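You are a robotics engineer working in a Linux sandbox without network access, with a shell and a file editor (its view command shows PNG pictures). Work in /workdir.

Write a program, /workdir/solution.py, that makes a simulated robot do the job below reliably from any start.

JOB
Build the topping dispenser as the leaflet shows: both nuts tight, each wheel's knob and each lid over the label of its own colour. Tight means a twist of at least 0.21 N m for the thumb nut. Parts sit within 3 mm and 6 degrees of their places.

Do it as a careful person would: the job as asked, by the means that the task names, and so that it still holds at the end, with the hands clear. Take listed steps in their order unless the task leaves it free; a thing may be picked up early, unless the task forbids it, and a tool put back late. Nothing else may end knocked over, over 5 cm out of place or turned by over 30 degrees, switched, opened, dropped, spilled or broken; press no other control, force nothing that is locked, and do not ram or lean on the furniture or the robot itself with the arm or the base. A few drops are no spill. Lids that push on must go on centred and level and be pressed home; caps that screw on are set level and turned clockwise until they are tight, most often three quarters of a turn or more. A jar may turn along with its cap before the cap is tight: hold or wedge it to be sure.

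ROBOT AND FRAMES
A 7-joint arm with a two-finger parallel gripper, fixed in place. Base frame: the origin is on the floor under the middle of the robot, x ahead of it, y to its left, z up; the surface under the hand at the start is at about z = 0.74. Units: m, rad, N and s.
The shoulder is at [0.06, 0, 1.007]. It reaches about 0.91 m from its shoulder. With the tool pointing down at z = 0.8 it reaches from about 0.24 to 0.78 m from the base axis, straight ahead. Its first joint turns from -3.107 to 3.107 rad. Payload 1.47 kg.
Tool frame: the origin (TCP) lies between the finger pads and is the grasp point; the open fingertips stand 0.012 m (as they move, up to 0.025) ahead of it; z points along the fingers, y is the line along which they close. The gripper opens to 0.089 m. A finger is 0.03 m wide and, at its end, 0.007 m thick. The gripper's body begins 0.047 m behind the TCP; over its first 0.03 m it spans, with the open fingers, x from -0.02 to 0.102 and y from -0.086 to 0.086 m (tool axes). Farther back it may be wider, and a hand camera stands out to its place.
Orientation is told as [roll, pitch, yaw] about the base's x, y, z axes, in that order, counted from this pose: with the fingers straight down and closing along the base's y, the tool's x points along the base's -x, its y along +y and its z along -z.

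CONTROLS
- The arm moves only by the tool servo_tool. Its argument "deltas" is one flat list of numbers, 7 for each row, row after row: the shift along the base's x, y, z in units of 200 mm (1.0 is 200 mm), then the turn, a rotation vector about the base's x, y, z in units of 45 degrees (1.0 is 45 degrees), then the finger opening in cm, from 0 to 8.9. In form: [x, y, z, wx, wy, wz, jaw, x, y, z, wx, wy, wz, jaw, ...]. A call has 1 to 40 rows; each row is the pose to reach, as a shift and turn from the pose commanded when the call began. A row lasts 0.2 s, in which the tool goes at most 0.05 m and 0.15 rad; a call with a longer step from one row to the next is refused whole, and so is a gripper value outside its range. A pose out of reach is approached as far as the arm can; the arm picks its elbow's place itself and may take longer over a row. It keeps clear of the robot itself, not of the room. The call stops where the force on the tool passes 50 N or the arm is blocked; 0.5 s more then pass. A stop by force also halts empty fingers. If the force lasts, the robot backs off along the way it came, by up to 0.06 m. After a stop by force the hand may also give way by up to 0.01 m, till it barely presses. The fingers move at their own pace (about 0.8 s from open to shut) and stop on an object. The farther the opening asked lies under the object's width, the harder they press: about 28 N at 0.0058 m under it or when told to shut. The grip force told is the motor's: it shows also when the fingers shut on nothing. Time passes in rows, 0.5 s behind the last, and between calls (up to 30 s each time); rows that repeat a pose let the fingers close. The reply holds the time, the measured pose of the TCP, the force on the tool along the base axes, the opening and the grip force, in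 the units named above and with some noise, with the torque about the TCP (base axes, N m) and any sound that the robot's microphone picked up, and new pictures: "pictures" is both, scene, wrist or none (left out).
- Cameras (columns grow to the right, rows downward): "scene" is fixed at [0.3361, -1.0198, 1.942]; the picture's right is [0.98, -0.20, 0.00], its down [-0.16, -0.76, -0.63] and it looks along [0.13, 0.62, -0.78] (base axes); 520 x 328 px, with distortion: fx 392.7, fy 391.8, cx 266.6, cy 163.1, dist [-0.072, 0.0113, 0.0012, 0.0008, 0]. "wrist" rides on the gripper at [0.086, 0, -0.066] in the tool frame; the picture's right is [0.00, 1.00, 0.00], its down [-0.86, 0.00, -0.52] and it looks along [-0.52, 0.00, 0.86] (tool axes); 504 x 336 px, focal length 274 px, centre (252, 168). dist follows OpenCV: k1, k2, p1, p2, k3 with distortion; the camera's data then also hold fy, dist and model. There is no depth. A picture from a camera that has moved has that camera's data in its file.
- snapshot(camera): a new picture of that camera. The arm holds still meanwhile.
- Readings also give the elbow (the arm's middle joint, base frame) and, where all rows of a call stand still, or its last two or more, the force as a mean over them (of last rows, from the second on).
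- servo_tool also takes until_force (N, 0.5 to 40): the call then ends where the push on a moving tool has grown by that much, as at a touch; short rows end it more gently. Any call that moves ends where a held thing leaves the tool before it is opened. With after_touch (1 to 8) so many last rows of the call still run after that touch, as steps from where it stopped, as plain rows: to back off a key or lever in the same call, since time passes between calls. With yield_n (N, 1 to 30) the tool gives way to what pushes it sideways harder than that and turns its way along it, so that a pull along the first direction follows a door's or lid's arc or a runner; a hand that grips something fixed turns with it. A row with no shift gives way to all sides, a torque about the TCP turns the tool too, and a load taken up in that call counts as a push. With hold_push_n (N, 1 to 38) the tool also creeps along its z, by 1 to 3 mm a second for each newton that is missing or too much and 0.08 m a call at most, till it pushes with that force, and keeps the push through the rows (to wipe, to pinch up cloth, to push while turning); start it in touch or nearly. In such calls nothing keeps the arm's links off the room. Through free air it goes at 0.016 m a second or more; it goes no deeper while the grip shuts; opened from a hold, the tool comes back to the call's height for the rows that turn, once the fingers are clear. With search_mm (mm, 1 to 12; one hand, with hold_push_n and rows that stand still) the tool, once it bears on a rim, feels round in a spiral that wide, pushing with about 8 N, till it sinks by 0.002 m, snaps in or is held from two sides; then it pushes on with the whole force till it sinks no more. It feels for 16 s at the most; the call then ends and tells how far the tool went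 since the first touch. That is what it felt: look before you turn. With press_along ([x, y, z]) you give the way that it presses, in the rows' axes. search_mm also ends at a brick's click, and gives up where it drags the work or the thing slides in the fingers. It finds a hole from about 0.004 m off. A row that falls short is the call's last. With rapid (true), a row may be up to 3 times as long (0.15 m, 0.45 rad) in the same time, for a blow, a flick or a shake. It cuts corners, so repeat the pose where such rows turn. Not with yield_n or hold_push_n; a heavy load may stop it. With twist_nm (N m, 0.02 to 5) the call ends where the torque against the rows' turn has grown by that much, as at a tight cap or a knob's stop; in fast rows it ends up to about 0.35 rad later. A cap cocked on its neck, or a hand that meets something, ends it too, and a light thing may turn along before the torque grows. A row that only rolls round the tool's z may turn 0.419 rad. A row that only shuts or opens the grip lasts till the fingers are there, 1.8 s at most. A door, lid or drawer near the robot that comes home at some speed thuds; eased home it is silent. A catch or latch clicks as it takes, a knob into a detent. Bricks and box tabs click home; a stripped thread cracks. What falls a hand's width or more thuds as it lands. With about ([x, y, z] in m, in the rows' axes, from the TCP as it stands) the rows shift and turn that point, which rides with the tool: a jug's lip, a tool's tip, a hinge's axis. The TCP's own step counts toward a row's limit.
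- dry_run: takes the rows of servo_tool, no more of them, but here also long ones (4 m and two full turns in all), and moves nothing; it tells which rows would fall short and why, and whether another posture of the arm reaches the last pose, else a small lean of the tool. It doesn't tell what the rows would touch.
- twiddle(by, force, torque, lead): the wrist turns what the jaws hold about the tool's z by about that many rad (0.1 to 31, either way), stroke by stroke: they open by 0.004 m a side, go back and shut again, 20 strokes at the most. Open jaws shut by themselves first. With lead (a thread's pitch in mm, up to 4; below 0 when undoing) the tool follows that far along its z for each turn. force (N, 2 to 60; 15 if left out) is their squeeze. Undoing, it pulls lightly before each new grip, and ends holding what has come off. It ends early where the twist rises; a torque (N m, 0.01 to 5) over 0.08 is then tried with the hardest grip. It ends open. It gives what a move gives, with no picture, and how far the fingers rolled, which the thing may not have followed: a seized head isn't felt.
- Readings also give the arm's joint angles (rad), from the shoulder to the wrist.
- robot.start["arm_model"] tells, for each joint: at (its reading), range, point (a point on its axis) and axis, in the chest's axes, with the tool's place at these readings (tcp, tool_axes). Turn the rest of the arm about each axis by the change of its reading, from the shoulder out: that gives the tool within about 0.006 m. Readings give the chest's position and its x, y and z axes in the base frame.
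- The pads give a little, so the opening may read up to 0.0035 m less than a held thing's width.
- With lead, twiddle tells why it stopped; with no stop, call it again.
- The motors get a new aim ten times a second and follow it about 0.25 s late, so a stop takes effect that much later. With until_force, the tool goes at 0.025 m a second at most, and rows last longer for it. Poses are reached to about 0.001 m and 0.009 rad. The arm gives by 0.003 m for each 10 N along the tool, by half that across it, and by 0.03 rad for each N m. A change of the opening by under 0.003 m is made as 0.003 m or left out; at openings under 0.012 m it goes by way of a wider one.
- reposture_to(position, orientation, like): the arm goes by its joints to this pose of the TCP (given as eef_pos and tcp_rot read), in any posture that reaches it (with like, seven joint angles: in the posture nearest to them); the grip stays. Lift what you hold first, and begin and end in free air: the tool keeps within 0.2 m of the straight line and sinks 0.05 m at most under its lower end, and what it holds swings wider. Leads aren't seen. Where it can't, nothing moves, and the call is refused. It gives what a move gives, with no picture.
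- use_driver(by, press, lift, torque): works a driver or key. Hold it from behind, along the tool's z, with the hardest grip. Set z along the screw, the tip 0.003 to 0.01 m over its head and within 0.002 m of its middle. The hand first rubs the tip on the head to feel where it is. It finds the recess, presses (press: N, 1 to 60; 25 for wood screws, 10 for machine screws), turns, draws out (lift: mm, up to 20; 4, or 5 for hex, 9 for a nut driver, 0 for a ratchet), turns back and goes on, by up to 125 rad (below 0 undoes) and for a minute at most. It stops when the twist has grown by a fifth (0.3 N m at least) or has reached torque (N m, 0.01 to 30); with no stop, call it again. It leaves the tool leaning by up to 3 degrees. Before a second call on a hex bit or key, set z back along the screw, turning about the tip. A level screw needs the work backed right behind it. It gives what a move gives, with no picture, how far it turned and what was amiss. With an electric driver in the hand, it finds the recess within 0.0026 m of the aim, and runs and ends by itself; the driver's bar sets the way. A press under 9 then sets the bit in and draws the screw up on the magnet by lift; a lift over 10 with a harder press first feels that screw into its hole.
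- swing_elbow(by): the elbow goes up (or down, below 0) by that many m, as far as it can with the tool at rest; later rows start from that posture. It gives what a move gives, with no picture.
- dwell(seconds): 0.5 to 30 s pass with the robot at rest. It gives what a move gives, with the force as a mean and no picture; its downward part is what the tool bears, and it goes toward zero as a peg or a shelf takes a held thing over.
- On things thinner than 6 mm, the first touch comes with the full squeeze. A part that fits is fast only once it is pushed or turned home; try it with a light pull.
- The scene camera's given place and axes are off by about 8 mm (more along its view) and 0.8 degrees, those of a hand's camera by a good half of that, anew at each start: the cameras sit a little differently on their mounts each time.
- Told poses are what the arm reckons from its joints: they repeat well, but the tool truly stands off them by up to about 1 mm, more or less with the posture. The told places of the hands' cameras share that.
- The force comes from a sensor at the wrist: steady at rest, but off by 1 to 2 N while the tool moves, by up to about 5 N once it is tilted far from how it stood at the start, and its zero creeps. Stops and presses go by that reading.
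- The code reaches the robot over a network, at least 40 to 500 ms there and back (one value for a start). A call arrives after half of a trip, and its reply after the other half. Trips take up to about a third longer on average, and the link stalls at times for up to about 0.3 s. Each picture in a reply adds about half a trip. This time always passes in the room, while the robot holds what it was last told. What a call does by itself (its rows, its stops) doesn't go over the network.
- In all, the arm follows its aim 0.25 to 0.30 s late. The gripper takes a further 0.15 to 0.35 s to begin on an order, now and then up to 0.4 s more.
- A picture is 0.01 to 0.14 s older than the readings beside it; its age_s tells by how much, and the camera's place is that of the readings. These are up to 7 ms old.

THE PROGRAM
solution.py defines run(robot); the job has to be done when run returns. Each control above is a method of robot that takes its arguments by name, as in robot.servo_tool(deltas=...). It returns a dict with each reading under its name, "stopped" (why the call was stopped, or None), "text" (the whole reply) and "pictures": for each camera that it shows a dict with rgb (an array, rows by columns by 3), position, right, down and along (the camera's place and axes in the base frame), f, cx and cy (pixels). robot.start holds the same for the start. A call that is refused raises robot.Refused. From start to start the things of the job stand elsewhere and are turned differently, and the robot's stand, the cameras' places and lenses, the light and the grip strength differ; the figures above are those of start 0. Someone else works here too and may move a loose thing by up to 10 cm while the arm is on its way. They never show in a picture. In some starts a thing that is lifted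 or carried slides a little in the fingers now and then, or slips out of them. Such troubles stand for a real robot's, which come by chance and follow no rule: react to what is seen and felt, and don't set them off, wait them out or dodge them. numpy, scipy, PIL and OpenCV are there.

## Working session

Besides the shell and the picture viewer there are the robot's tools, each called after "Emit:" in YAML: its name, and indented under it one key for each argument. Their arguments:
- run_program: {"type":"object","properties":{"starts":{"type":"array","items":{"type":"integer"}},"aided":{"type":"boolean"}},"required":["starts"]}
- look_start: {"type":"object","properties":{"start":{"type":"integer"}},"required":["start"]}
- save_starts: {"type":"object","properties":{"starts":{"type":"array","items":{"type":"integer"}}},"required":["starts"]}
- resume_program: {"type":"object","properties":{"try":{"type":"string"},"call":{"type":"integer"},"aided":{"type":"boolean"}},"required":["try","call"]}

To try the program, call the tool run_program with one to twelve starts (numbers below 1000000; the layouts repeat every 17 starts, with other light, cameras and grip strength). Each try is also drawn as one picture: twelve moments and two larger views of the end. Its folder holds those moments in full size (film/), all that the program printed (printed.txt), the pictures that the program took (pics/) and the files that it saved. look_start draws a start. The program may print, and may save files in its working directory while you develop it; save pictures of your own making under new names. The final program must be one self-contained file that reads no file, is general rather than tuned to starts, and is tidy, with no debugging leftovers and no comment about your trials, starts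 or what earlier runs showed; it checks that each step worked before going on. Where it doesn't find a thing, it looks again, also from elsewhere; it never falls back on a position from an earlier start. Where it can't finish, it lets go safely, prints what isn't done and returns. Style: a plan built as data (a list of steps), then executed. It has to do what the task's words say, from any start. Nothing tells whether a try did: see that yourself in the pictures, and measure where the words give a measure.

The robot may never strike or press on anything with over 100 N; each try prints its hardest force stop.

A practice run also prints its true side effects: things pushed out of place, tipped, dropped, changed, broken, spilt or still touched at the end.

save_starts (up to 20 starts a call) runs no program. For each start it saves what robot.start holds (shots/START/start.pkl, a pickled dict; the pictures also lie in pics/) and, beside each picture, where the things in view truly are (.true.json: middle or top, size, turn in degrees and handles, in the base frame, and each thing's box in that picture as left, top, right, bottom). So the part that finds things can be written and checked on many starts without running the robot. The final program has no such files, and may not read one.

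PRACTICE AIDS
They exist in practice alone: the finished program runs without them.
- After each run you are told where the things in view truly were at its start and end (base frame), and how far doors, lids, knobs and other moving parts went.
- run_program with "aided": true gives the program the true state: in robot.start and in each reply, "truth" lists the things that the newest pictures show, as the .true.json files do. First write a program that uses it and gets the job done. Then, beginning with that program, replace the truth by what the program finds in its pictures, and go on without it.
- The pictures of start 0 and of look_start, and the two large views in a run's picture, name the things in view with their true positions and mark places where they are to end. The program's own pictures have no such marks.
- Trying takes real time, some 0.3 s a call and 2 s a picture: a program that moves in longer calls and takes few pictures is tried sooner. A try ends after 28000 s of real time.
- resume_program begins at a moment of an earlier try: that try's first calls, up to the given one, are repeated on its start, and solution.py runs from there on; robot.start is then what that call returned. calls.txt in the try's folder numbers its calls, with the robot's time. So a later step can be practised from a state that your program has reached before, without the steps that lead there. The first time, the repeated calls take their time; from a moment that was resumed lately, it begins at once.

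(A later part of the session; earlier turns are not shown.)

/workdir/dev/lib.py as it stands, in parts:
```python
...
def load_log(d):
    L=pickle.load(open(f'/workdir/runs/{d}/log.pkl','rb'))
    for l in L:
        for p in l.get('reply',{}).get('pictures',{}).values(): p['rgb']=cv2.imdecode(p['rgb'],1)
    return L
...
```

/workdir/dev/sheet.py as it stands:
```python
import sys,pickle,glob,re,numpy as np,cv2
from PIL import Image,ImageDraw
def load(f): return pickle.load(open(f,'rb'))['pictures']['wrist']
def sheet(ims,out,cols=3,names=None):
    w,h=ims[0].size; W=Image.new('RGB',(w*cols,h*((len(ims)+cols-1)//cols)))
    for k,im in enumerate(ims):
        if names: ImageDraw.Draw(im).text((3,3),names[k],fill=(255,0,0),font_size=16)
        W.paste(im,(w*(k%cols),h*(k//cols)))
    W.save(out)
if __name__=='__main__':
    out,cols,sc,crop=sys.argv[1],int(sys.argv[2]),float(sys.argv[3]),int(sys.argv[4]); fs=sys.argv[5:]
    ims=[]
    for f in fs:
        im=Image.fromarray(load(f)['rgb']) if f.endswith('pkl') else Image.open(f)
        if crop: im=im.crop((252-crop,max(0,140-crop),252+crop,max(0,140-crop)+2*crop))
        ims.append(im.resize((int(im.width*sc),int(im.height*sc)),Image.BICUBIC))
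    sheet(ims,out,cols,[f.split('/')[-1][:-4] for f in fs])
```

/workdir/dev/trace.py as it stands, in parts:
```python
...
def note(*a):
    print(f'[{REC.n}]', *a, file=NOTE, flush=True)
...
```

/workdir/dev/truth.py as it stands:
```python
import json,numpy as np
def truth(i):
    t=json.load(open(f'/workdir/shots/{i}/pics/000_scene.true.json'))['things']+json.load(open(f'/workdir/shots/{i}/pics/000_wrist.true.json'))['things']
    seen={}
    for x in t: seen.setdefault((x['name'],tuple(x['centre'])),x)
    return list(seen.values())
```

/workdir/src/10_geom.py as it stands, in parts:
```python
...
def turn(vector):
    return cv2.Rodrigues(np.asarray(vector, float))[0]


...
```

Emit:
run_program:
  starts: [0,15]
  aided: true

```text
start 0: the program ran to its end; ended at 763 s after 255 calls; force stops 0; side effects: none; picture: runs/009_start0/film.png
truly, at the start (base frame, m): dispenser stand middle [0.502, -0.001, 0.801], turned -80.0 degrees; crumb tray middle [0.544, -0.352, 0.748], turned -80.0 degrees; tray grate middle [0.654, -0.372, 0.749], turned -63.0 degrees; bridge plate middle [0.387, -0.041, 0.756], turned -79.0 degrees; chute middle [0.308, 0.403, 0.77], turned -67.0 degrees; purple paddle wheel middle [0.553, -0.56, 0.757], turned 179.0 degrees; purple hopper lid middle [0.639, 0.061, 0.752], turned -55.0 degrees; chute middle [0.616, 0.294, 0.77], turned 116.0 degrees; orange paddle wheel middle [0.44, -0.467, 0.757], turned -76.0 degrees; hopper middle [0.344, 0.203, 0.789], turned -2.0 degrees; orange hopper lid middle [0.718, 0.437, 0.752], turned -143.0 degrees; chute middle [0.326, 0.293, 0.77], turned 4.0 degrees; green paddle wheel middle [0.438, -0.32, 0.757], turned -27.0 degrees; hopper middle [0.489, 0.229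, 0.789], turned -86.0 degrees; green hopper lid middle [0.415, 0.345, 0.752], turned -79.0 degrees; thumb nut middle [0.668, -0.027, 0.748], turned 158.0 degrees
truly, at the end (base frame, m): dispenser stand middle [0.502, -0.001, 0.801], turned -80.0 degrees; crumb tray middle [0.51, 0.004, 0.765], turned -80.0 degrees; tray grate middle [0.51, 0.0, 0.776], turned -80.0 degrees; bridge plate middle [0.511, 0.001, 0.844], turned -80.0 degrees; chute middle [0.511, 0.001, 0.856], turned -80.0 degrees; purple paddle wheel middle [0.488, 0.077, 0.872], turned -80.0 degrees; hopper middle [0.498, 0.079, 0.927], turned -80.0 degrees; purple hopper lid middle [0.639, 0.061, 0.752], turned -55.0 degrees; chute middle [0.497, 0.079, 0.856], turned 100.0 degrees; orange paddle wheel middle [0.501, 0.0, 0.872], turned -80.0 degrees; hopper middle [0.344, 0.203, 0.789], turned -2.0 degrees; orange hopper lid middle [0.718, 0.437, 0.752], turned -143.0 degrees; chute middle [0.525, -0.078, 0.856], turned -80.0 degrees; green paddle wheel middle [0.516, -0.079, 0.872], turned -80.0 degrees; hopper middle [0.489, 0.229, 0.789], turned -86.0 degrees; green hopper lid middle [0.415, 0.345, 0.752], turned -79.0 degrees
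Traceback (most recent call last):
  File "solution.py", line 1293, in run
    try: _run(REC)
         ~~~~^^^^^
  File "solution.py", line 1265, in run
    action(job, *arguments)
    ~~~~~~^^^^^^^^^^^^^^^^^
  File "solution.py", line 1314, in g
    r = f(self, *a, **k)
  File "solution.py", line 1226, in mount
    self.let_go()
    ~~~~~~~~~~~^^
  File "solution.py", line 1157, in let_go
    self.arm.move(self.arm.line(self.arm.pose, backed_off(self.arm.pose), 0.025))
    ~~~~~~~~~~~~~^^^^^^^^^^^^^^^^^^^^^^^^^^^^^^^^^^^^^^^^^^^^^^^^^^^^^^^^^^^^^^^^
  File "solution.py", line 752, in move
    raise Trouble(f"a move ended early: {stopped}")
<run_path>.Trouble: a move ended early: the arm fell short
calls 255 wall 676 in calls 658 in pictures 0 0

start 15: the program ran to its end; ended at 763 s after 213 calls; force stops 0; side effects: none; picture: runs/009_start15/film.png
truly, at the start (base frame, m): dispenser stand middle [0.476, 0.024, 0.801], turned -100.0 degrees; crumb tray middle [0.382, -0.278, 0.748], turned -103.0 degrees; tray grate middle [0.474, -0.321, 0.749], turned -92.0 degrees; bridge plate middle [0.348, 0.078, 0.756], turned -102.0 degrees; chute middle [0.439, 0.509, 0.77], turned 48.0 degrees; purple paddle wheel middle [0.303, -0.199, 0.757], turned -25.0 degrees; hopper middle [0.711, 0.413, 0.789], turned 14.0 degrees; purple hopper lid middle [0.625, 0.314, 0.752], turned -38.0 degrees; chute middle [0.582, 0.226, 0.77], turned 3.0 degrees; orange paddle wheel middle [0.311, -0.462, 0.757], turned -58.0 degrees; hopper middle [0.714, 0.208, 0.789], turned -159.0 degrees; orange hopper lid middle [0.601, 0.446, 0.752], turned 172.0 degrees; chute middle [0.36, 0.306, 0.77], turned 49.0 degrees; green paddle wheel middle [0.258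, -0.324, 0.757], turned 84.0 degrees; hopper middle [0.66, 0.014, 0.789], turned -22.0 degrees; green hopper lid middle [0.476, 0.336, 0.752], turned -163.0 degrees
truly, at the end (base frame, m): dispenser stand middle [0.476, 0.024, 0.801], turned -100.0 degrees; crumb tray middle [0.484, 0.023, 0.762], turned -100.0 degrees; tray grate middle [0.484, 0.023, 0.767], turned 79.0 degrees; bridge plate middle [0.485, 0.022, 0.844], turned -100.0 degrees; chute middle [0.485, 0.022, 0.856], turned 80.0 degrees; purple paddle wheel middle [0.49, 0.102, 0.872], turned -100.0 degrees; hopper middle [0.711, 0.413, 0.789], turned 14.0 degrees; purple hopper lid middle [0.625, 0.314, 0.752], turned -38.0 degrees; chute middle [0.471, -0.056, 0.856], turned -100.0 degrees; orange paddle wheel middle [0.476, 0.023, 0.872], turned -100.0 degrees; hopper middle [0.714, 0.208, 0.789], turned -159.0 degrees; orange hopper lid middle [0.601, 0.446, 0.752], turned 172.0 degrees; chute middle [0.499, 0.101, 0.856], turned 80.0 degrees; green paddle wheel middle [0.178, -0.334, 0.757], turned 109.0 degrees; hopper middle [0.66, 0.014, 0.789], turned -22.0 degrees; green hopper lid middle [0.476, 0.336, 0.752], turned -163.0 degrees
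Traceback (most recent call last):
  File "solution.py", line 1293, in run
    try: _run(REC)
         ~~~~^^^^^
  File "solution.py", line 1265, in run
    action(job, *arguments)
    ~~~~~~^^^^^^^^^^^^^^^^^
  File "solution.py", line 1314, in g
    r = f(self, *a, **k)
  File "solution.py", line 1215, in mount
    self.go(shifted(place, (kind.entry + 25) * MM * UP) @ inverse(self.in_hand))
    ~~~~~~~^^^^^^^^^^^^^^^^^^^^^^^^^^^^^^^^^^^^^^^^^^^^^^^^^^^^^^^^^^^^^^^^^^^^^
  File "solution.py", line 1087, in go
    self.arm.move(self.planner.route(goal, self.scene.without(self.held), load))
    ~~~~~~~~~~~~~^^^^^^^^^^^^^^^^^^^^^^^^^^^^^^^^^^^^^^^^^^^^^^^^^^^^^^^^^^^^^^^
  File "solution.py", line 752, in move
    raise Trouble(f"a move ended early: {stopped}")
<run_path>.Trouble: a move ended early: stopped in row 7: the held thing left the tool; the commanded pose is now the measured one
calls 213 wall 672 in calls 658 in pictures 0 0
```

```bash
cd /workdir; cut -c1-330 runs/009_start0/note.txt | head -90
```

```text
[24] cal 0.86 [ 0.5 -1.7 -6.8] [-0.2  0.3  0.2] (502.1,-0.7,739.9) yaw -79.8 tilt 0.0
[49] stock missing [] leaflet
[49] MOUNT crumb tray 0 t 93.3
[49]  pick crumb tray (544.3,-352.4,739.9) yaw 99.7 tilt 0.0 cost 0.0 w 0.058 polar [-0.629  0.599  0.767  0.772 -0.     0.   ]
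[51]   fit crumb tray [-3.4 -0.2 -0. ] [-0.  0. -0.] 0.8 | in stand (357.0,-20.5,-0.0) yaw 179.5 tilt 0.0
[53]   feel short -1.0 [-1.1  0.1  1. ] [-0.2  0.1 -0.2] contact_force: [-0.3, 0.3, 0.1] | torque: [-0.05, -0.05, 0.02] | opening: 0.0668 | joints allow a turn about the tool's z of: [2.793, -4.363]
[55]   picked 0.058 [-0.3  0.4 -1.3] [-0.208, 0.649, -0.534, 1.613, 0.38, 0.991, 0.532]
[57]   grip [ 0.  -0.   0.3] [ 0.  -0.1 -0.1] None
[57]   disp [-0.2  0.2 -0. ] [ 0.  0. -0.]
[60]   settle 3 [-0.3 -0.1  0. ] [ 0.1 -0.3 -0.4]
[61]   feel short 6.9 [ 0.5  0.  -6.9] [-0.  -0.3  0. ] contact_force: [-0.1, 0.1, 0.2] | torque: [0.13, -0.03, 0.06] | opening: 0.058 | joints allow a turn about the tool's z of: [2.443, -4.538] | stopped in row 3: the force on the tool changed by as much as was asked; the commanded pose now lies on the row's line, as far along
[62]   push {'hold_push_n': 8} [ 0.  -0.7  0.1] [-0.1  0.3  0. ] contact_force: [-2.3, 0.0, 8.0] | mean force: [-1.47, -0.2, 6.57] | torque: [0.09, 0.17, -0.04] | opening: 0.058 | joints allow a turn about the tool's z of: [2.443, -5.236]
[65]   fit crumb tray [ 0.1  0.5 -0. ] [ 0.  -1.3  0.1] 0.83 | in stand (0.3,7.9,16.7) yaw -179.8 tilt 1.3
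[65] MOUNT grate 0 t 132.3
[65]  pick grate (654.0,-372.3,739.9) yaw 117.4 tilt 0.0 cost 0.0 w 0.051000000000000004 polar [-0.56   0.701  0.772  0.532 -0.     0.   ]
[67]   fit grate [ 0.5 -0.5  0. ] [ 0.  -0.  -0.2] 0.81 | in stand (392.0,84.1,0.0) yaw -163.0 tilt 0.0
[69]   feel short -0.1 [ 0.3 -0.2  0.1] [-0.  -0.1 -0.3] contact_force: [0.0, 0.2, -0.1] | torque: [-0.02, -0.01, 0.01] | opening: 0.0605 | joints allow a turn about the tool's z of: [2.793, -3.665]
[71]   picked 0.0508 [ 0.1  0.2 -0.8] [-0.394, 1.035, -0.365, 0.862, 0.326, 1.29, 0.408]
[73]   grip [-0.  -0.2 -0.5] [0.  0.3 0. ] None
[73]   disp [-0.3  0.2  0. ] [ 0.  0. -0.]
[76]   settle 3 [-0.3 -0.2 -0. ] [-0.  -0.1  0. ]
[77]   feel short 4.2 [ 0.  -0.1 -4.2] [ 0.3  0.4 -0.1] contact_force: [-0.2, 0.0, -0.2] | torque: [-0.04, -0.05, -0.02] | opening: 0.0508 | joints allow a turn about the tool's z of: [2.443, -4.538] | stopped in row 4: the force on the tool changed by as much as was asked; the commanded pose now lies on the row's line, as far a
[80]   fit grate [-0.3  0.4  0.7] [0.2 1.2 0. ] 0.82 | in stand (0.4,7.8,26.9) yaw -179.9 tilt 1.7
[80] MOUNT bridge plate 0 t 156.4
[80]  pick bridge plate (386.6,-40.0,751.8) yaw 101.0 tilt 0.2 cost 0.0 w 0.058 polar [-0.122  0.329  0.774  1.256 -0.002  0.002]
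[82]   fit bridge plate [-0.5  0.5 -0.3] [-0.2 -0.1 -0.2] 0.85 | in stand (18.8,-121.1,11.5) yaw -179.4 tilt 0.1
[84]   feel short -0.0 [-1.  -0.2 -0. ] [0.1 0.3 0.1] contact_force: [0.2, 0.3, 0.3] | torque: [-0.04, 0.02, 0.01] | opening: 0.0673 | joints allow a turn about the tool's z of: [1.745, -4.363]
[86]   picked 0.058 [ 0.   0.1 -3.4] [0.323, -0.3, -0.463, 2.712, -0.211, 0.707, 1.426]
[88]   grip [0.1 0.  0.4] [-0.1  0.1 -0.1] None
[88]   disp [ 0.2 -0.1  0. ] [-0. -0.  0.]
[91]   settle 3 [0.3 0.2 0.1] [-0.3 -0.1  0.1]
[92]   feel short 4.1 [-0.3 -0.5 -4.1] [-0.  0. -0.] contact_force: [0.2, 0.0, -2.6] | torque: [0.06, -0.01, -0.01] | opening: 0.058 | joints allow a turn about the tool's z of: [1.745, -4.363] | stopped in row 6: the force on the tool changed by as much as was asked; the commanded pose now lies on the row's line, as far along a
[93]   push {'hold_push_n': 8} [ 0.1 -0.7  0.2] [ 0.2  0.  -0.1] contact_force: [-2.2, -0.5, 4.5] | mean force: [-2.02, -0.25, 4.23] | torque: [0.0, 0.02, 0.1] | opening: 0.058 | joints allow a turn about the tool's z of: [1.745, -4.363]
[96]   fit bridge plate [ 0.1  0.6 -0. ] [ 0.2 -0.  -0.2] 0.85 | in stand (-0.1,8.7,99.9) yaw 179.9 tilt 0.0
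[96] MOUNT thumb nut -148 t 178.9
[96]  pick thumb nut (656.4,-132.4,739.9) yaw 0.0 tilt 0.0 cost 0.0 w 0.03 polar [-0.219  0.611  0.77   0.043 -0.    -0.   ]
[98]   fit thumb nut [-0.1  0.4 -0. ] [-0. -0.  0.] 0.67 | in stand (156.6,128.6,-0.0) yaw 79.8 tilt 0.0
[100]   feel short -0.3 [ 0.5 -0.   0.3] [ 0. -0. -0.] contact_force: [-0.2, 0.2, -0.1] | torque: [-0.03, -0.04, 0.01] | opening: 0.0387 | joints allow a turn about the tool's z of: [3.491, -3.491]
[102]   picked 0.03 [-0.5  0.1 -0.4] [0.023, 0.627, -0.304, 1.573, 0.213, 0.977, -0.086]
[104]   grip [-0.8  0.2 -0.8] [-0.5 -1.5 -0. ] None
[104]   disp [-0.4  0.5  0. ] [0. 0. 0.]
[107]   settle 3 [-0.6 -0.2 -0.4] [ 0.1  0.1 -0.1]
[108]   feel short 14.6 [ -0.6  -0.3 -14.6] [ 0.1  0.1 -0.1] contact_force: [0.0, 0.3, -0.2] | torque: [-0.02, 0.02, 0.0] | opening: 0.03 | joints allow a turn about the tool's z of: [3.142, -2.967] | stopped in row 4: the force on the tool changed by as much as was asked; the commanded pose now lies on the row's line, as far al
[109]   !! twiddle 263.1 [0.4841, 0.1465, 0.8874] contact_force: [0.1, 0.0, 0.2] | mean force: [0.05, 0.06, -0.04] | torque: [0.0, 0.0, -0.01] | opening: 0.0447 | fingers rolled: 18.5 | strokes: 7
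[110]   !! twiddle 325.6 [0.4841, 0.1461, 0.8848] contact_force: [-0.1, 0.4, -0.2] | mean force: [-0.01, 0.3, -0.19] | torque: [-0.06, -0.03, -0.01] | opening: 0.0445 | fingers rolled: 15.708 | strokes: 6
[111]   !! twiddle 361.6 [0.4843, 0.1461, 0.8844] contact_force: [0.1, 0.3, -0.3] | mean force: [0.02, 0.3, -0.25] | torque: [-0.04, 0.0, -0.01] | opening: 0.0445 | fingers rolled: 5.411 | strokes: 4 | stopped: the twist at the wrist rose to the torque asked for
[114]   fit thumb nut [-0.5  0.1  0.4] [ 0. -0.  0.] 0.31 | in stand (-149.9,7.1,114.9) yaw 18.7 tilt 2.2
[114] MOUNT thumb nut 148 t 364.9
[114]  pick thumb nut (667.7,-27.6,739.9) yaw 0.0 tilt 0.0 cost 0.0 w 0.03 polar [-0.045  0.608  0.77  -0.045  0.     0.   ]
[116]   fit thumb nut [ 0.4  0.6 -0. ] [-0.  0. -0.] 0.65 | in stand (55.3,158.7,-0.0) yaw 79.8 tilt 0.0
[118]   feel short -0.8 [-0.3  0.   0.8] [ 0.1 -0.  -0.2] contact_force: [0.3, 0.3, -0.1] | torque: [-0.04, 0.03, -0.01] | opening: 0.0393 | joints allow a turn about the tool's z of: [3.491, -3.491]
[120]   picked 0.0295 [ 0.   0.1 -0.5] [-0.082, 0.597, 0.049, 1.588, -0.038, 0.958, -0.023]
[122]   grip [-0.7  0.1 -0.8] [-0.1 -1.8 -0. ] None
[122]   disp [ 0.8 -0.1 -0. ] [ 0. -0.  0.]
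[125]   settle 3 [ 0.6 -0.3 -0.1] [-0.   0.1  0. ]
[126]   feel short 15.1 [ -0.8  -0.1 -15.1] [-0.   0.1  0. ] contact_force: [0.2, 0.2, -0.4] | torque: [-0.03, 0.02, -0.01] | opening: 0.0293 | joints allow a turn about the tool's z of: [3.142, -3.142] | stopped in row 4: the force on the tool changed by as much as was asked; the commanded pose now lies on the row's line, as fa
[127]   !! twiddle 447.2 [0.5369, -0.145, 0.8868] contact_force: [0.2, 0.4, -0.3] | mean force: [0.34, 0.41, -0.34] | torque: [-0.04, 0.01, -0.01] | opening: 0.0445 | fingers rolled: 18.5 | strokes: 7
[128]   !! twiddle 509.0 [0.5377, -0.1453, 0.8845] contact_force: [0.3, 0.2, -0.2] | mean force: [0.55, 0.12, -0.42] | torque: [-0.03, 0.02, -0.02] | opening: 0.0445 | fingers rolled: 15.708 | strokes: 6
[129]   !! twiddle 554.0 [0.5381, -0.1451, 0.8829] contact_force: [0.3, 0.0, -0.4] | mean force: [0.3, 0.23, -0.31] | torque: [0.0, 0.02, -0.01] | opening: 0.0445 | fingers rolled: 6.336 | strokes: 5 | stopped: the twist at the wrist rose to the torque asked for
[132]   fit thumb nut [ 1.6 -0.6 -2.5] [-0.   0.2 -0. ] 0.5 | in stand (148.5,9.2,111.1) yaw 57.0 tilt 1.3
[132] MOUNT chute -80 t 557.3
[132]  pick chute (616.2,294.4,739.9) yaw 115.7 tilt 0.0 cost 0.0 w 0.052000000000000005 polar [0.487 0.629 0.798 0.039 0.    0.   ]
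[134]   fit chute [ 0.2 -0.2 -0. ] [ 0. -0. -0.] 0.87 | in stand (-270.4,164.7,0.0) yaw -164.6 tilt 0.0
[136]   feel short 0.4 [-0.2  0.4 -0.4] [ 0.  -0.1  0. ] contact_force: [0.1, 0.2, -0.2] | torque: [-0.03, 0.0, -0.01] | opening: 0.0605 | joints allow a turn about the tool's z of: [3.491, -3.491]
[138]   picked 0.052 [ 0.2  0.1 -0.9] [0.351, 0.632, 0.182, 1.454, -0.122, 1.059, 0.11]
[140]   grip [-0.2  0.5 -0.1] [ 0.  -0.2 -0.5] None
[140]   disp [0.  0.5 0. ] [ 0.  0. -0.]
[143]   settle 3 [ 0.3  0.1 -0.2] [ 0.2 -0.2  0. ]
[144]   feel short 3.5 [ 0.5 -0.2 -3.5] [ 0.2 -0.2  0. ] contact_force: [0.1, 0.2, 0.1] | torque: [-0.01, 0.02, 0.0] | opening: 0.052 | joints allow a turn about the tool's z of: [2.967, -2.967] | stopped in row 7: the force on the tool changed by as much as was asked; the commanded pose now lies on the row's line, as far along 
[145]   push {'hold_push_n': 12} [ 0.1 -0.1 -0. ] [-0.   0.1  0.1] contact_force: [-4.7, -1.1, 12.8] | mean force: [-3.69, -1.09, 10.78] | torque: [-0.19, 0.23, -0.13] | opening: 0.052 | joints allow a turn about the tool's z of: [2.967, -2.967]
[148]   fit chute [-0.5  0.  -0.6] [0.1 0.2 0.2] 0.89 | in stand (-79.5,8.5,84.9) yaw -179.9 tilt 0.2
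[148] MOUNT chute 0 t 584.8
[148]  pick chute (307.8,403.0,739.9) yaw 113.4 tilt 0.0 cost 0.0 w 0.052000000000000005 polar [1.02  0.473 0.798 0.612 0.    0.   ]
[150]   fit chute [-0.4 -0.2 -0. ] [-0.  -0.  -0.2] 0.85 | in stand (-431.3,-119.6,-0.0) yaw -167.1 tilt 0.0
[152]   feel short -0.0 [-0.3  0.1  0. ] [-0.3  0.3 -0.3] contact_force: [0.3, 0.0, -0.4] | torque: [0.0, 0.02, -0.02] | opening: 0.0607 | joints allow a turn about the tool's z of: [2.443, -4.363]
[154]   picked 0.052 [ 0.5  0.  -1.1] [0.539, 0.152, 0.49, 2.18, -0.096, 0.829, 0.682]
[156]   grip [-0.4  0.6 -0.2] [0.1 0.  0.1] None
[156]   disp [ 0.  -0.4 -0. ] [-0. -0.  0.]
[159]   settle 3 [-0.1  0.9  0.3] [-0.   0.1 -0.2]
[160]   feel short 3.6 [ 0.6 -0.4 -3.7] [-0.  -0.  -0.2] contact_force: [0.1, -0.2, 0.2] | torque: [0.02, 0.05, 0.0] | opening: 0.052 | joints allow a turn about the tool's z of: [3.142, -2.793] | stopped in row 6: the force on the tool changed by as much as was asked; the commanded pose now lies on the row's line, as far along 
[161]   push {'hold_push_n': 12} [0.4 0.1 0.2] [0.1 0.2 0.1] contact_force: [-5.7, -0.2, 11.1] | mean force: [-5.31, -0.09, 10.8] | torque: [0.29, 0.04, 0.07] | opening: 0.052 | joints allow a turn about the tool's z of: [3.142, -2.793]
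[164]   fit chute [-0.7  0.4 -0.4] [ 0.4  0.  -0.1] 0.9 | in stand (-0.1,8.7,85.1) yaw -180.0 tilt 0.2
[164] MOUNT chute 80 t 610.8
[164]  pick chute (325.1,294.1,739.9) yaw 3.8 tilt 0.0 cost 0.0 w 0.052000000000000005 polar [ 0.838  0.396  0.798 -0.8   -0.    -0.   ]
[166]   fit chute [ 0.6 -0.6  0. ] [-0.  -0.  -0.1] 0.91 | in stand (-320.7,-121.6,-0.0) yaw 83.5 tilt 0.0
[168]   feel short -0.2 [-0.2  0.1  0.2] [0.1 0.1 0. ] contact_force: [0.2, 0.2, -0.4] | torque: [-0.02, 0.0, -0.01] | opening: 0.0607 | joints allow a turn about the tool's z of: [3.84, -2.269]
[170]   picked 0.052 [ 0.4  0.2 -0.9] [0.469, -0.106, 0.363, 2.459, 0.056, 0.782, -0.843]
[172]   grip [ 0.3 -0.1 -0.5] [ 0.1  0.  -0.3] None
[172]   disp [ 0.7 -0.7 -0. ] [ 0.  0. -0.]
[175]   settle 3 [ 0.1 -0.7 -0. ] [-0.1  0.   0. ]
```

```bash
cd /workdir; cat > dev/notes.sh <<'E'
#!/bin/bash
sed -E 's/ \| joints allow a turn[^]]*\]//; s/the force on the tool changed by as much as was asked.*/TOUCH/; s/contact_force/F/; s/ \| torque: \[[^]]*\]//; s/  +/ /g' /workdir/runs/$1/note.txt | cut -c1-${2:-230}
E
chmod +x dev/notes.sh; dev/notes.sh 009_start0 | awk -F'[][]' '$2>=180' | grep -v -e settle -e picked; echo ======; dev/notes.sh 009_start15 | grep -e MOUNT -e grip -e TOUCH -e '!!' -e TROUBLE -e PARK | cut -c1-150; python -c "
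exec(open('dev/lib.py').read())
L=[l for l in load_log('009_start0') if 'reply' in l]
print(L[61]['reply']['stopped']); print(L[-1]['reply']['text'])
import collections
T=collections.Counter(); 
for l in L: T[l['name']+str(sorted(set(l['kw'])-{'deltas'}))]+=l['dt']
print(T)
"
```

```text
[180] fit chute [ 0.7 -0.1 -0.3] [-0.2 -0.2 0.1] 0.87 | in stand (80.5,9.2,85.3) yaw -0.1 tilt 0.0
[180] MOUNT paddle wheel -80 t 637.5
[180] PARK paddle wheel
[180] pick paddle wheel (553.1,-560.3,739.9) yaw 178.8 tilt 0.0 cost 0.26 w 0.026000000000000002 polar [-0.813 0.718 0.772 0.78 -0.184 -0.186]
[182] fit paddle wheel [-0.1 -0.3 0. ] [-0. -0. -0.3] 0.73 | in stand (559.5,-48.7,0.0) yaw -101.8 tilt 0.0
[184] feel short 0.1 [-0.1 -0.4 -0.1] [ 0.2 -0.1 0. ] F: [0.5, -0.2, -0.4] | opening: 0.0348
[188] grip [-0.4 -0. 0.2] [ 0.7 1. -0.5] None
[190] feel short 1.5 [ 0. -0.7 -1.6] [-0.1 0.4 0.1] F: [0.0, -0.2, 0.0] | opening: 0.0267 | stopped in row 2: TOUCH
[192] pick paddle wheel (592.3,-300.1,740.3) yaw -120.1 tilt 0.4 cost 0.0 w 0.026000000000000002 polar [-0.513 0.572 0.774 0.013 -0.001 -0.007]
[194] fit paddle wheel [ 0.8 0.2 -0. ] [-0. -0. -0.3] 0.73 | in stand (311.4,35.5,0.3) yaw -40.6 tilt 0.4
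[196] feel short -0.0 [-0.8 -0.2 0. ] [-0.3 0. 0.1] F: [0.2, 0.1, -0.2] | opening: 0.0352
[200] grip [-0.1 0.2 0.7] [ 0.4 -0.3 0.2] None
[200] disp [0. 0.4 0. ] [-0. -0. 0.]
[204] feel short 4.5 [ 0.5 -0.4 -4.5] [-0.4 0.2 -0.4] F: [0.4, 0.0, -0.1] | opening: 0.0267 | stopped in row 8: TOUCH
[205] push {'hold_push_n': 6} [0.3 0.4 0.1] [ 0.3 0.2 -0.1] F: [0.3, 0.8, 4.4] | mean force: [-0.41, 0.4, 4.62] | opening: 0.0267
[208] fit paddle wheel [ 0.9 -0.6 -0.9] [-0.9 -0.1 0.2] 0.69 | in stand (-79.0,-0.5,114.4) yaw 0.7 tilt 0.5
[208] MOUNT paddle wheel 0 t 682.8
[208] pick paddle wheel (440.2,-466.7,739.9) yaw -77.0 tilt 0.0 cost 0.0 w 0.026000000000000002 polar [-0.947 0.586 0.774 -1.175 0. 0. ]
[210] fit paddle wheel [0.1 0.2 0. ] [-0. 0. 0.4] 0.67 | in stand (447.7,-143.2,0.0) yaw 3.3 tilt 0.0
[212] feel short -1.2 [ 0.4 -0.6 1.2] [-0.2 -0.1 -0. ] F: [0.3, 0.0, -0.3] | opening: 0.0352
[216] grip [-0.5 0.2 0.7] [0.4 1.3 0.1] None
[216] disp [ 0.2 -0.1 0. ] [-0. -0. 0.2]
[220] feel short 4.4 [ 0.7 -0.1 -4.4] [-0. 0.1 -0.1] F: [0.5, 0.2, 0.2] | opening: 0.0267 | stopped in row 8: TOUCH
[221] push {'hold_push_n': 6} [-0.3 -0.2 0.2] [0. 0.3 0. ] F: [-0.8, -0.2, 6.5] | mean force: [-0.69, -0.23, 5.25] | opening: 0.0267
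[224] fit paddle wheel [-0.1 -0.6 -0.7] [-0.9 0.3 -0.2] 0.65 | in stand (-0.4,-0.7,114.5) yaw -0.3 tilt 0.5
[224] MOUNT paddle wheel 80 t 711.1
[224] pick paddle wheel (438.1,-319.2,739.9) yaw -27.4 tilt 0.0 cost 0.0 w 0.026000000000000002 polar [-0.777 0.505 0.774 -1.869 0. 0. ]
[226] fit paddle wheel [ 0.4 -0. 0. ] [-0. 0. -0.1] 0.66 | in stand (302.5,-119.0,0.0) yaw 52.3 tilt 0.0
[228] feel short -0.3 [-0.2 0.2 0.3] [0.2 0.3 0.4] F: [0.2, 0.2, -0.4] | opening: 0.0352
[232] grip [-0. 0.6 0.7] [0.8 0.4 0.5] None
[232] disp [ 0.4 -0.6 0. ] [-0. -0. 0.1]
[236] feel short 4.3 [-0.1 -0.2 -4.3] [0.1 0.2 0.2] F: [0.2, -0.1, 0.4] | opening: 0.0267 | stopped in row 8: TOUCH
[237] push {'hold_push_n': 6} [0.8 0. 0.3] [-0.1 0.5 0. ] F: [-1.0, 0.1, 6.3] | mean force: [-0.9, 0.15, 4.88] | opening: 0.0267
[240] fit paddle wheel [ 0.5 -0.2 -0.6] [-0.8 -2. 0. ] 0.67 | in stand (79.9,0.4,114.6) yaw -0.2 tilt 2.1
[240] MOUNT hopper -80 t 736.4
[240] pick hopper (520.5,353.2,739.9) yaw 9.1 tilt 0.0 cost 0.0 w 0.065 polar [ 0.654 0.58 0.83 0.495 -0. -0. ]
[242] fit hopper [-0.1 -0.1 -0. ] [-0. -0. -0.1] 0.69 | in stand (-344.9,80.6,0.0) yaw 88.8 tilt 0.0
[244] feel short 0.4 [ 0.4 -0.5 -0.4] [-0.1 0. -0.1] F: [0.2, 0.1, -0.2] | opening: 0.0735
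[248] grip [-0.5 0.6 -1.7] [ 0.2 -0.4 -0.4] None
[248] disp [-0.3 -0.2 -0. ] [-0. 0. 0.]
[252] feel short 2.3 [ 0.3 -0.4 -2.3] [ 0.2 -0.1 0. ] F: [-0.3, -0.1, 3.0] | opening: 0.0648
[253] push {'hold_push_n': 20} [-0.2 -0.3 0.5] [ 0.2 -0. 0. ] F: [-5.3, 0.3, 18.7] | mean force: [-4.51, 0.19, 15.46] | opening: 0.0648
[255] TROUBLE a move ended early: the arm fell short
======
[41] MOUNT crumb tray 0 t 85.9
[49] grip [ 0. 0.5 -0.4] [ 0. -0.2 0.1] None
[53] feel short 3.9 [ 0. -0. -3.9] [-0.2 -0.1 -0.1] F: [0.8, -0.4, 0.4] | opening: 0.0581 | stopped in row 3: TOUCH
[57] MOUNT grate 0 t 127.8
[66] grip [ 0.6 0.2 -0.2] [-0. -0.2 -0. ] None
[73] MOUNT bridge plate 0 t 157.9
[81] grip [ 0.6 -0.2 0.1] [ 0.1 -0.2 0.1] None
[85] feel short 4.1 [-0.2 0.4 -4. ] [0.3 0.1 0.4] F: [1.0, -0.2, -3.0] | opening: 0.0581 | stopped in row 7: TOUCH
[89] MOUNT thumb nut -148 t 183.6
[97] grip [-0.4 0.7 -0.9] [-0.8 -1.3 0. ] None
[101] feel short 10.3 [ -0.6 -0.2 -10.3] [-0.1 -0.1 0.2] F: [0.7, 0.5, 0.8] | opening: 0.0297 | stopped in row 5: TOUCH
[102] !! twiddle 272.7 [0.5108, 0.1684, 0.8813] F: [0.3, -0.3, 0.3] | mean force: [0.61, -0.38, 0.14] | opening: 0.0451 | fingers rolled: 19.024 | str
[103] !! twiddle 334.2 [0.5108, 0.1682, 0.878] F: [0.9, -0.4, 0.1] | mean force: [0.95, -0.28, -0.07] | opening: 0.0444 | fingers rolled: 15.359 | str
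[104] !! twiddle 369.0 [0.5108, 0.168, 0.8777] F: [0.7, 0.3, -0.1] | mean force: [0.92, 0.23, -0.13] | opening: 0.0444 | fingers rolled: 3.176 | strok
[107] MOUNT thumb nut 148 t 372.7
[115] grip [-1. 0.1 -1. ] [-0.5 -1.4 -0. ] None
[119] feel short 15.7 [ -0.6 -0.5 -15.7] [ 0.1 0.1 -0.1] F: [0.9, -0.3, -0.2] | opening: 0.0299 | stopped in row 4: TOUCH
[120] !! twiddle 460.8 [0.4584, -0.1233, 0.8884] F: [0.9, -0.2, 0.3] | mean force: [0.87, -0.14, 0.2] | opening: 0.0449 | fingers rolled: 18.5 | strok
[121] !! twiddle 526.4 [0.4586, -0.1231, 0.8863] F: [1.2, -0.2, 0.1] | mean force: [1.38, -0.15, 0.04] | opening: 0.0449 | fingers rolled: 15.708 | st
[122] !! twiddle 590.7 [0.4586, -0.122, 0.8892] F: [0.4, -0.4, 1.0] | mean force: [1.22, 1.48, 1.87] | opening: 0.0 | fingers rolled: 6.318 | strokes:
[125] MOUNT chute -80 t 594.8
[133] grip [-0.1 0.3 -0.3] [0.2 0.3 0.2] None
[137] feel short 3.9 [ 0.2 0.3 -3.9] [-0.1 0.1 0. ] F: [1.4, -0.3, 0.5] | opening: 0.0581 | stopped in row 6: TOUCH
[141] MOUNT chute 0 t 623.6
[149] grip [-0.3 0.3 -1.4] [-0.3 1.3 -0. ] None
[153] feel short 9.2 [ 0.4 -0.2 -9.1] [-0.2 -0. 0. ] F: [1.0, -0.2, 0.7] | opening: 0.0581 | stopped in row 7: TOUCH
[157] MOUNT chute 80 t 654.7
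[165] grip [-0.5 -0.1 0.1] [-0.1 0.2 0. ] None
[169] feel short 3.7 [-0.2 0.1 -3.7] [0.1 0. 0.1] F: [0.5, -0.3, 0.6] | opening: 0.0519 | stopped in row 6: TOUCH
[173] MOUNT paddle wheel -80 t 684.1
[181] grip [0.2 0.4 0.7] [ 0.5 -1.1 -0.1] None
[185] feel short 4.9 [ 0.7 -0.1 -4.9] [ 0.1 0. -0.3] F: [1.0, 0.3, 0.8] | opening: 0.0268 | stopped in row 8: TOUCH
[189] MOUNT paddle wheel 0 t 713.5
[197] grip [0.1 0.6 0.9] [ 0.4 -1.1 0.1] None
[201] feel short 4.7 [ 0.5 -0.4 -4.7] [-0.2 0.3 -0. ] F: [0.5, 0.4, 1.2] | opening: 0.0268 | stopped in row 8: TOUCH
[205] MOUNT paddle wheel 80 t 745.8
[213] TROUBLE a move ended early: stopped in row 7: the held thing left the tool; the commanded pose is now the measured one
stopped in row 3: the force on the tool changed by as much as was asked; the commanded pose now lies on the row's line, as far along as the tool got
time_s: 763.4
eef_pos: [0.4958, 0.0778, 1.0261]
tcp_rot: [-0.009, -0.007, 1.754]
contact_force: [0.4, 0.1, -0.5]
torque: [-0.02, 0.04, -0.01]
opening: 0.074
gripper_force: 0.0
joint angles: [0.173, -0.127, 0.002, 2.012, 0.007, 1.248, 1.559]
elbow: [0.074, 0.0029, 1.3041]
joints allow a turn about the tool's z of: [1.396, -4.538]
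chest position: [0.0002, -0.0, 1.0071]
chest axes: [[1.0, 0.0, 0.0], [0.0, 1.0, 0.0], [0.0, 0.0, 1.0]]
Counter({"twiddle['by', 'force', 'lead', 'torque']": 340.19030261039734, 'servo_tool[]': 204.36751699447632, "servo_tool['pictures']": 50.302173137664795, "servo_tool['until_force']": 39.25191259384155, "servo_tool['hold_push_n']": 22.887254238128662, "reposture_to['like', 'orientation', 'position']": 1.3489813804626465, 'start[]': 0})
```

View /workdir/runs/009_start0/film.png

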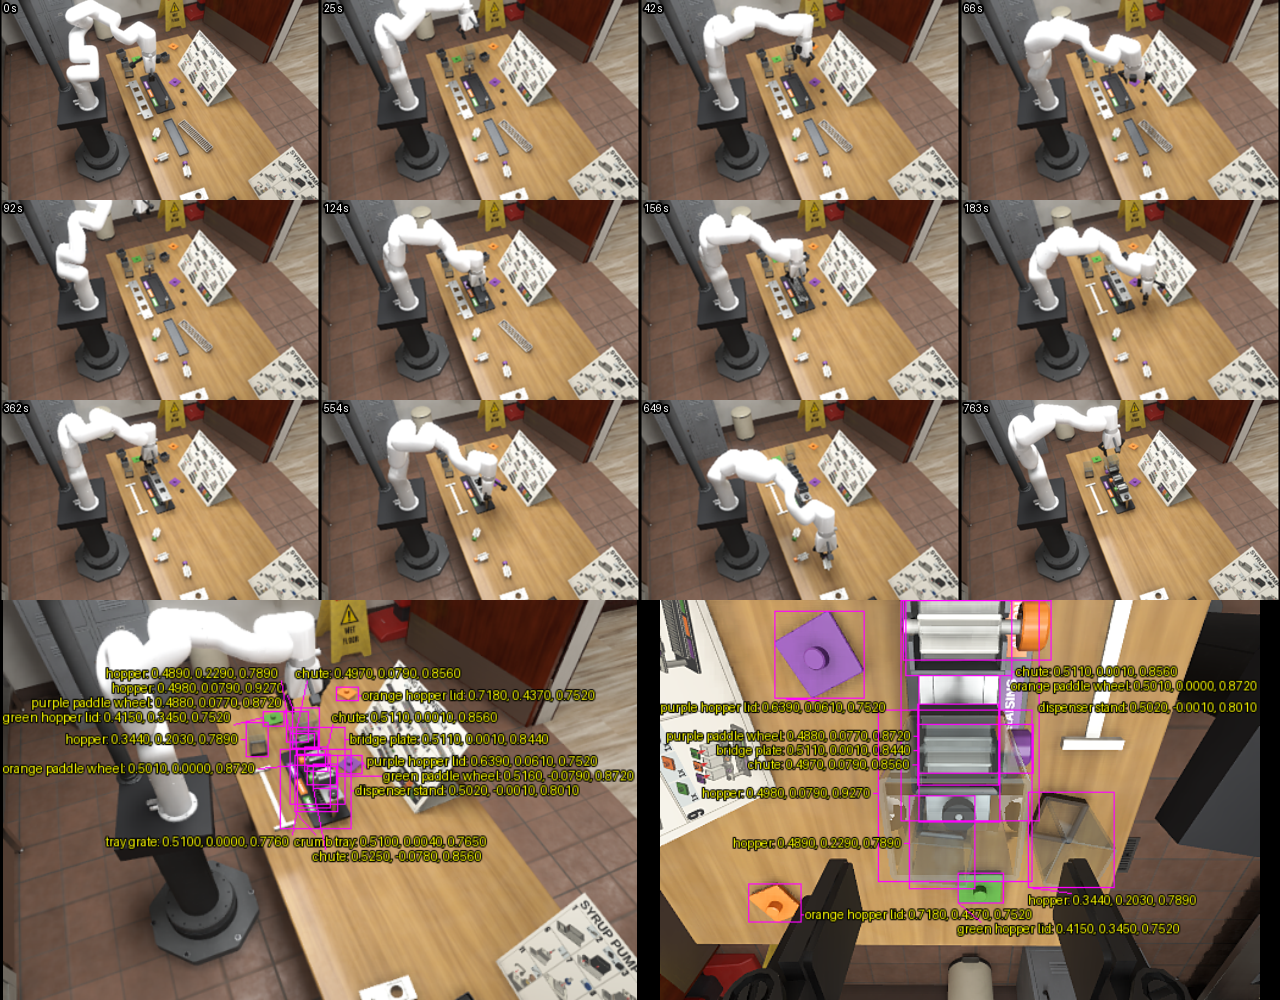

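```bash
cd /workdir && ls . src dev runs && wc -l src/*.py && cat dev/build.sh
```

```text
.:
dev
pics
runs
shots
solution.py
src
start0
tmp1.py
v

dev:
base.py
build.sh
dims.py
dims2.py
err0.npy
lib.py
notes.sh
ortho.py
sheet.py
t1.py
t2.py
t3.py
t4.py
t5.py
t_det.py
t_plan.py
t_stand.py
t_stock.py
trace.py
truth.py
wrap.py

runs:
002_start1
003_start0
004_start0
005_start0
006_start0
007_start0
008_start0
008_start10
008_start13
008_start5
009_start0
009_start15

src:
10_geom.py
20_shape.py
25_parts.py
27_kinds.py
30_view.py
35_chart.py
40_arm.py
50_scene.py
60_planner.py
70_job.py
80_plan.py
   81 src/10_geom.py
  115 src/20_shape.py
  115 src/25_parts.py
   73 src/27_kinds.py
  176 src/30_view.py
   94 src/35_chart.py
  131 src/40_arm.py
  168 src/50_scene.py
  121 src/60_planner.py
  162 src/70_job.py
   29 src/80_plan.py
 1265 total
#!/bin/bash
# build.sh            -> final solution.py ; build.sh a.py b.py -> with dev files appended
cd /workdir; cat src/*.py "$@" > solution.py; python -m py_compile solution.py && rm -rf __pycache__ && wc -l solution.py
```

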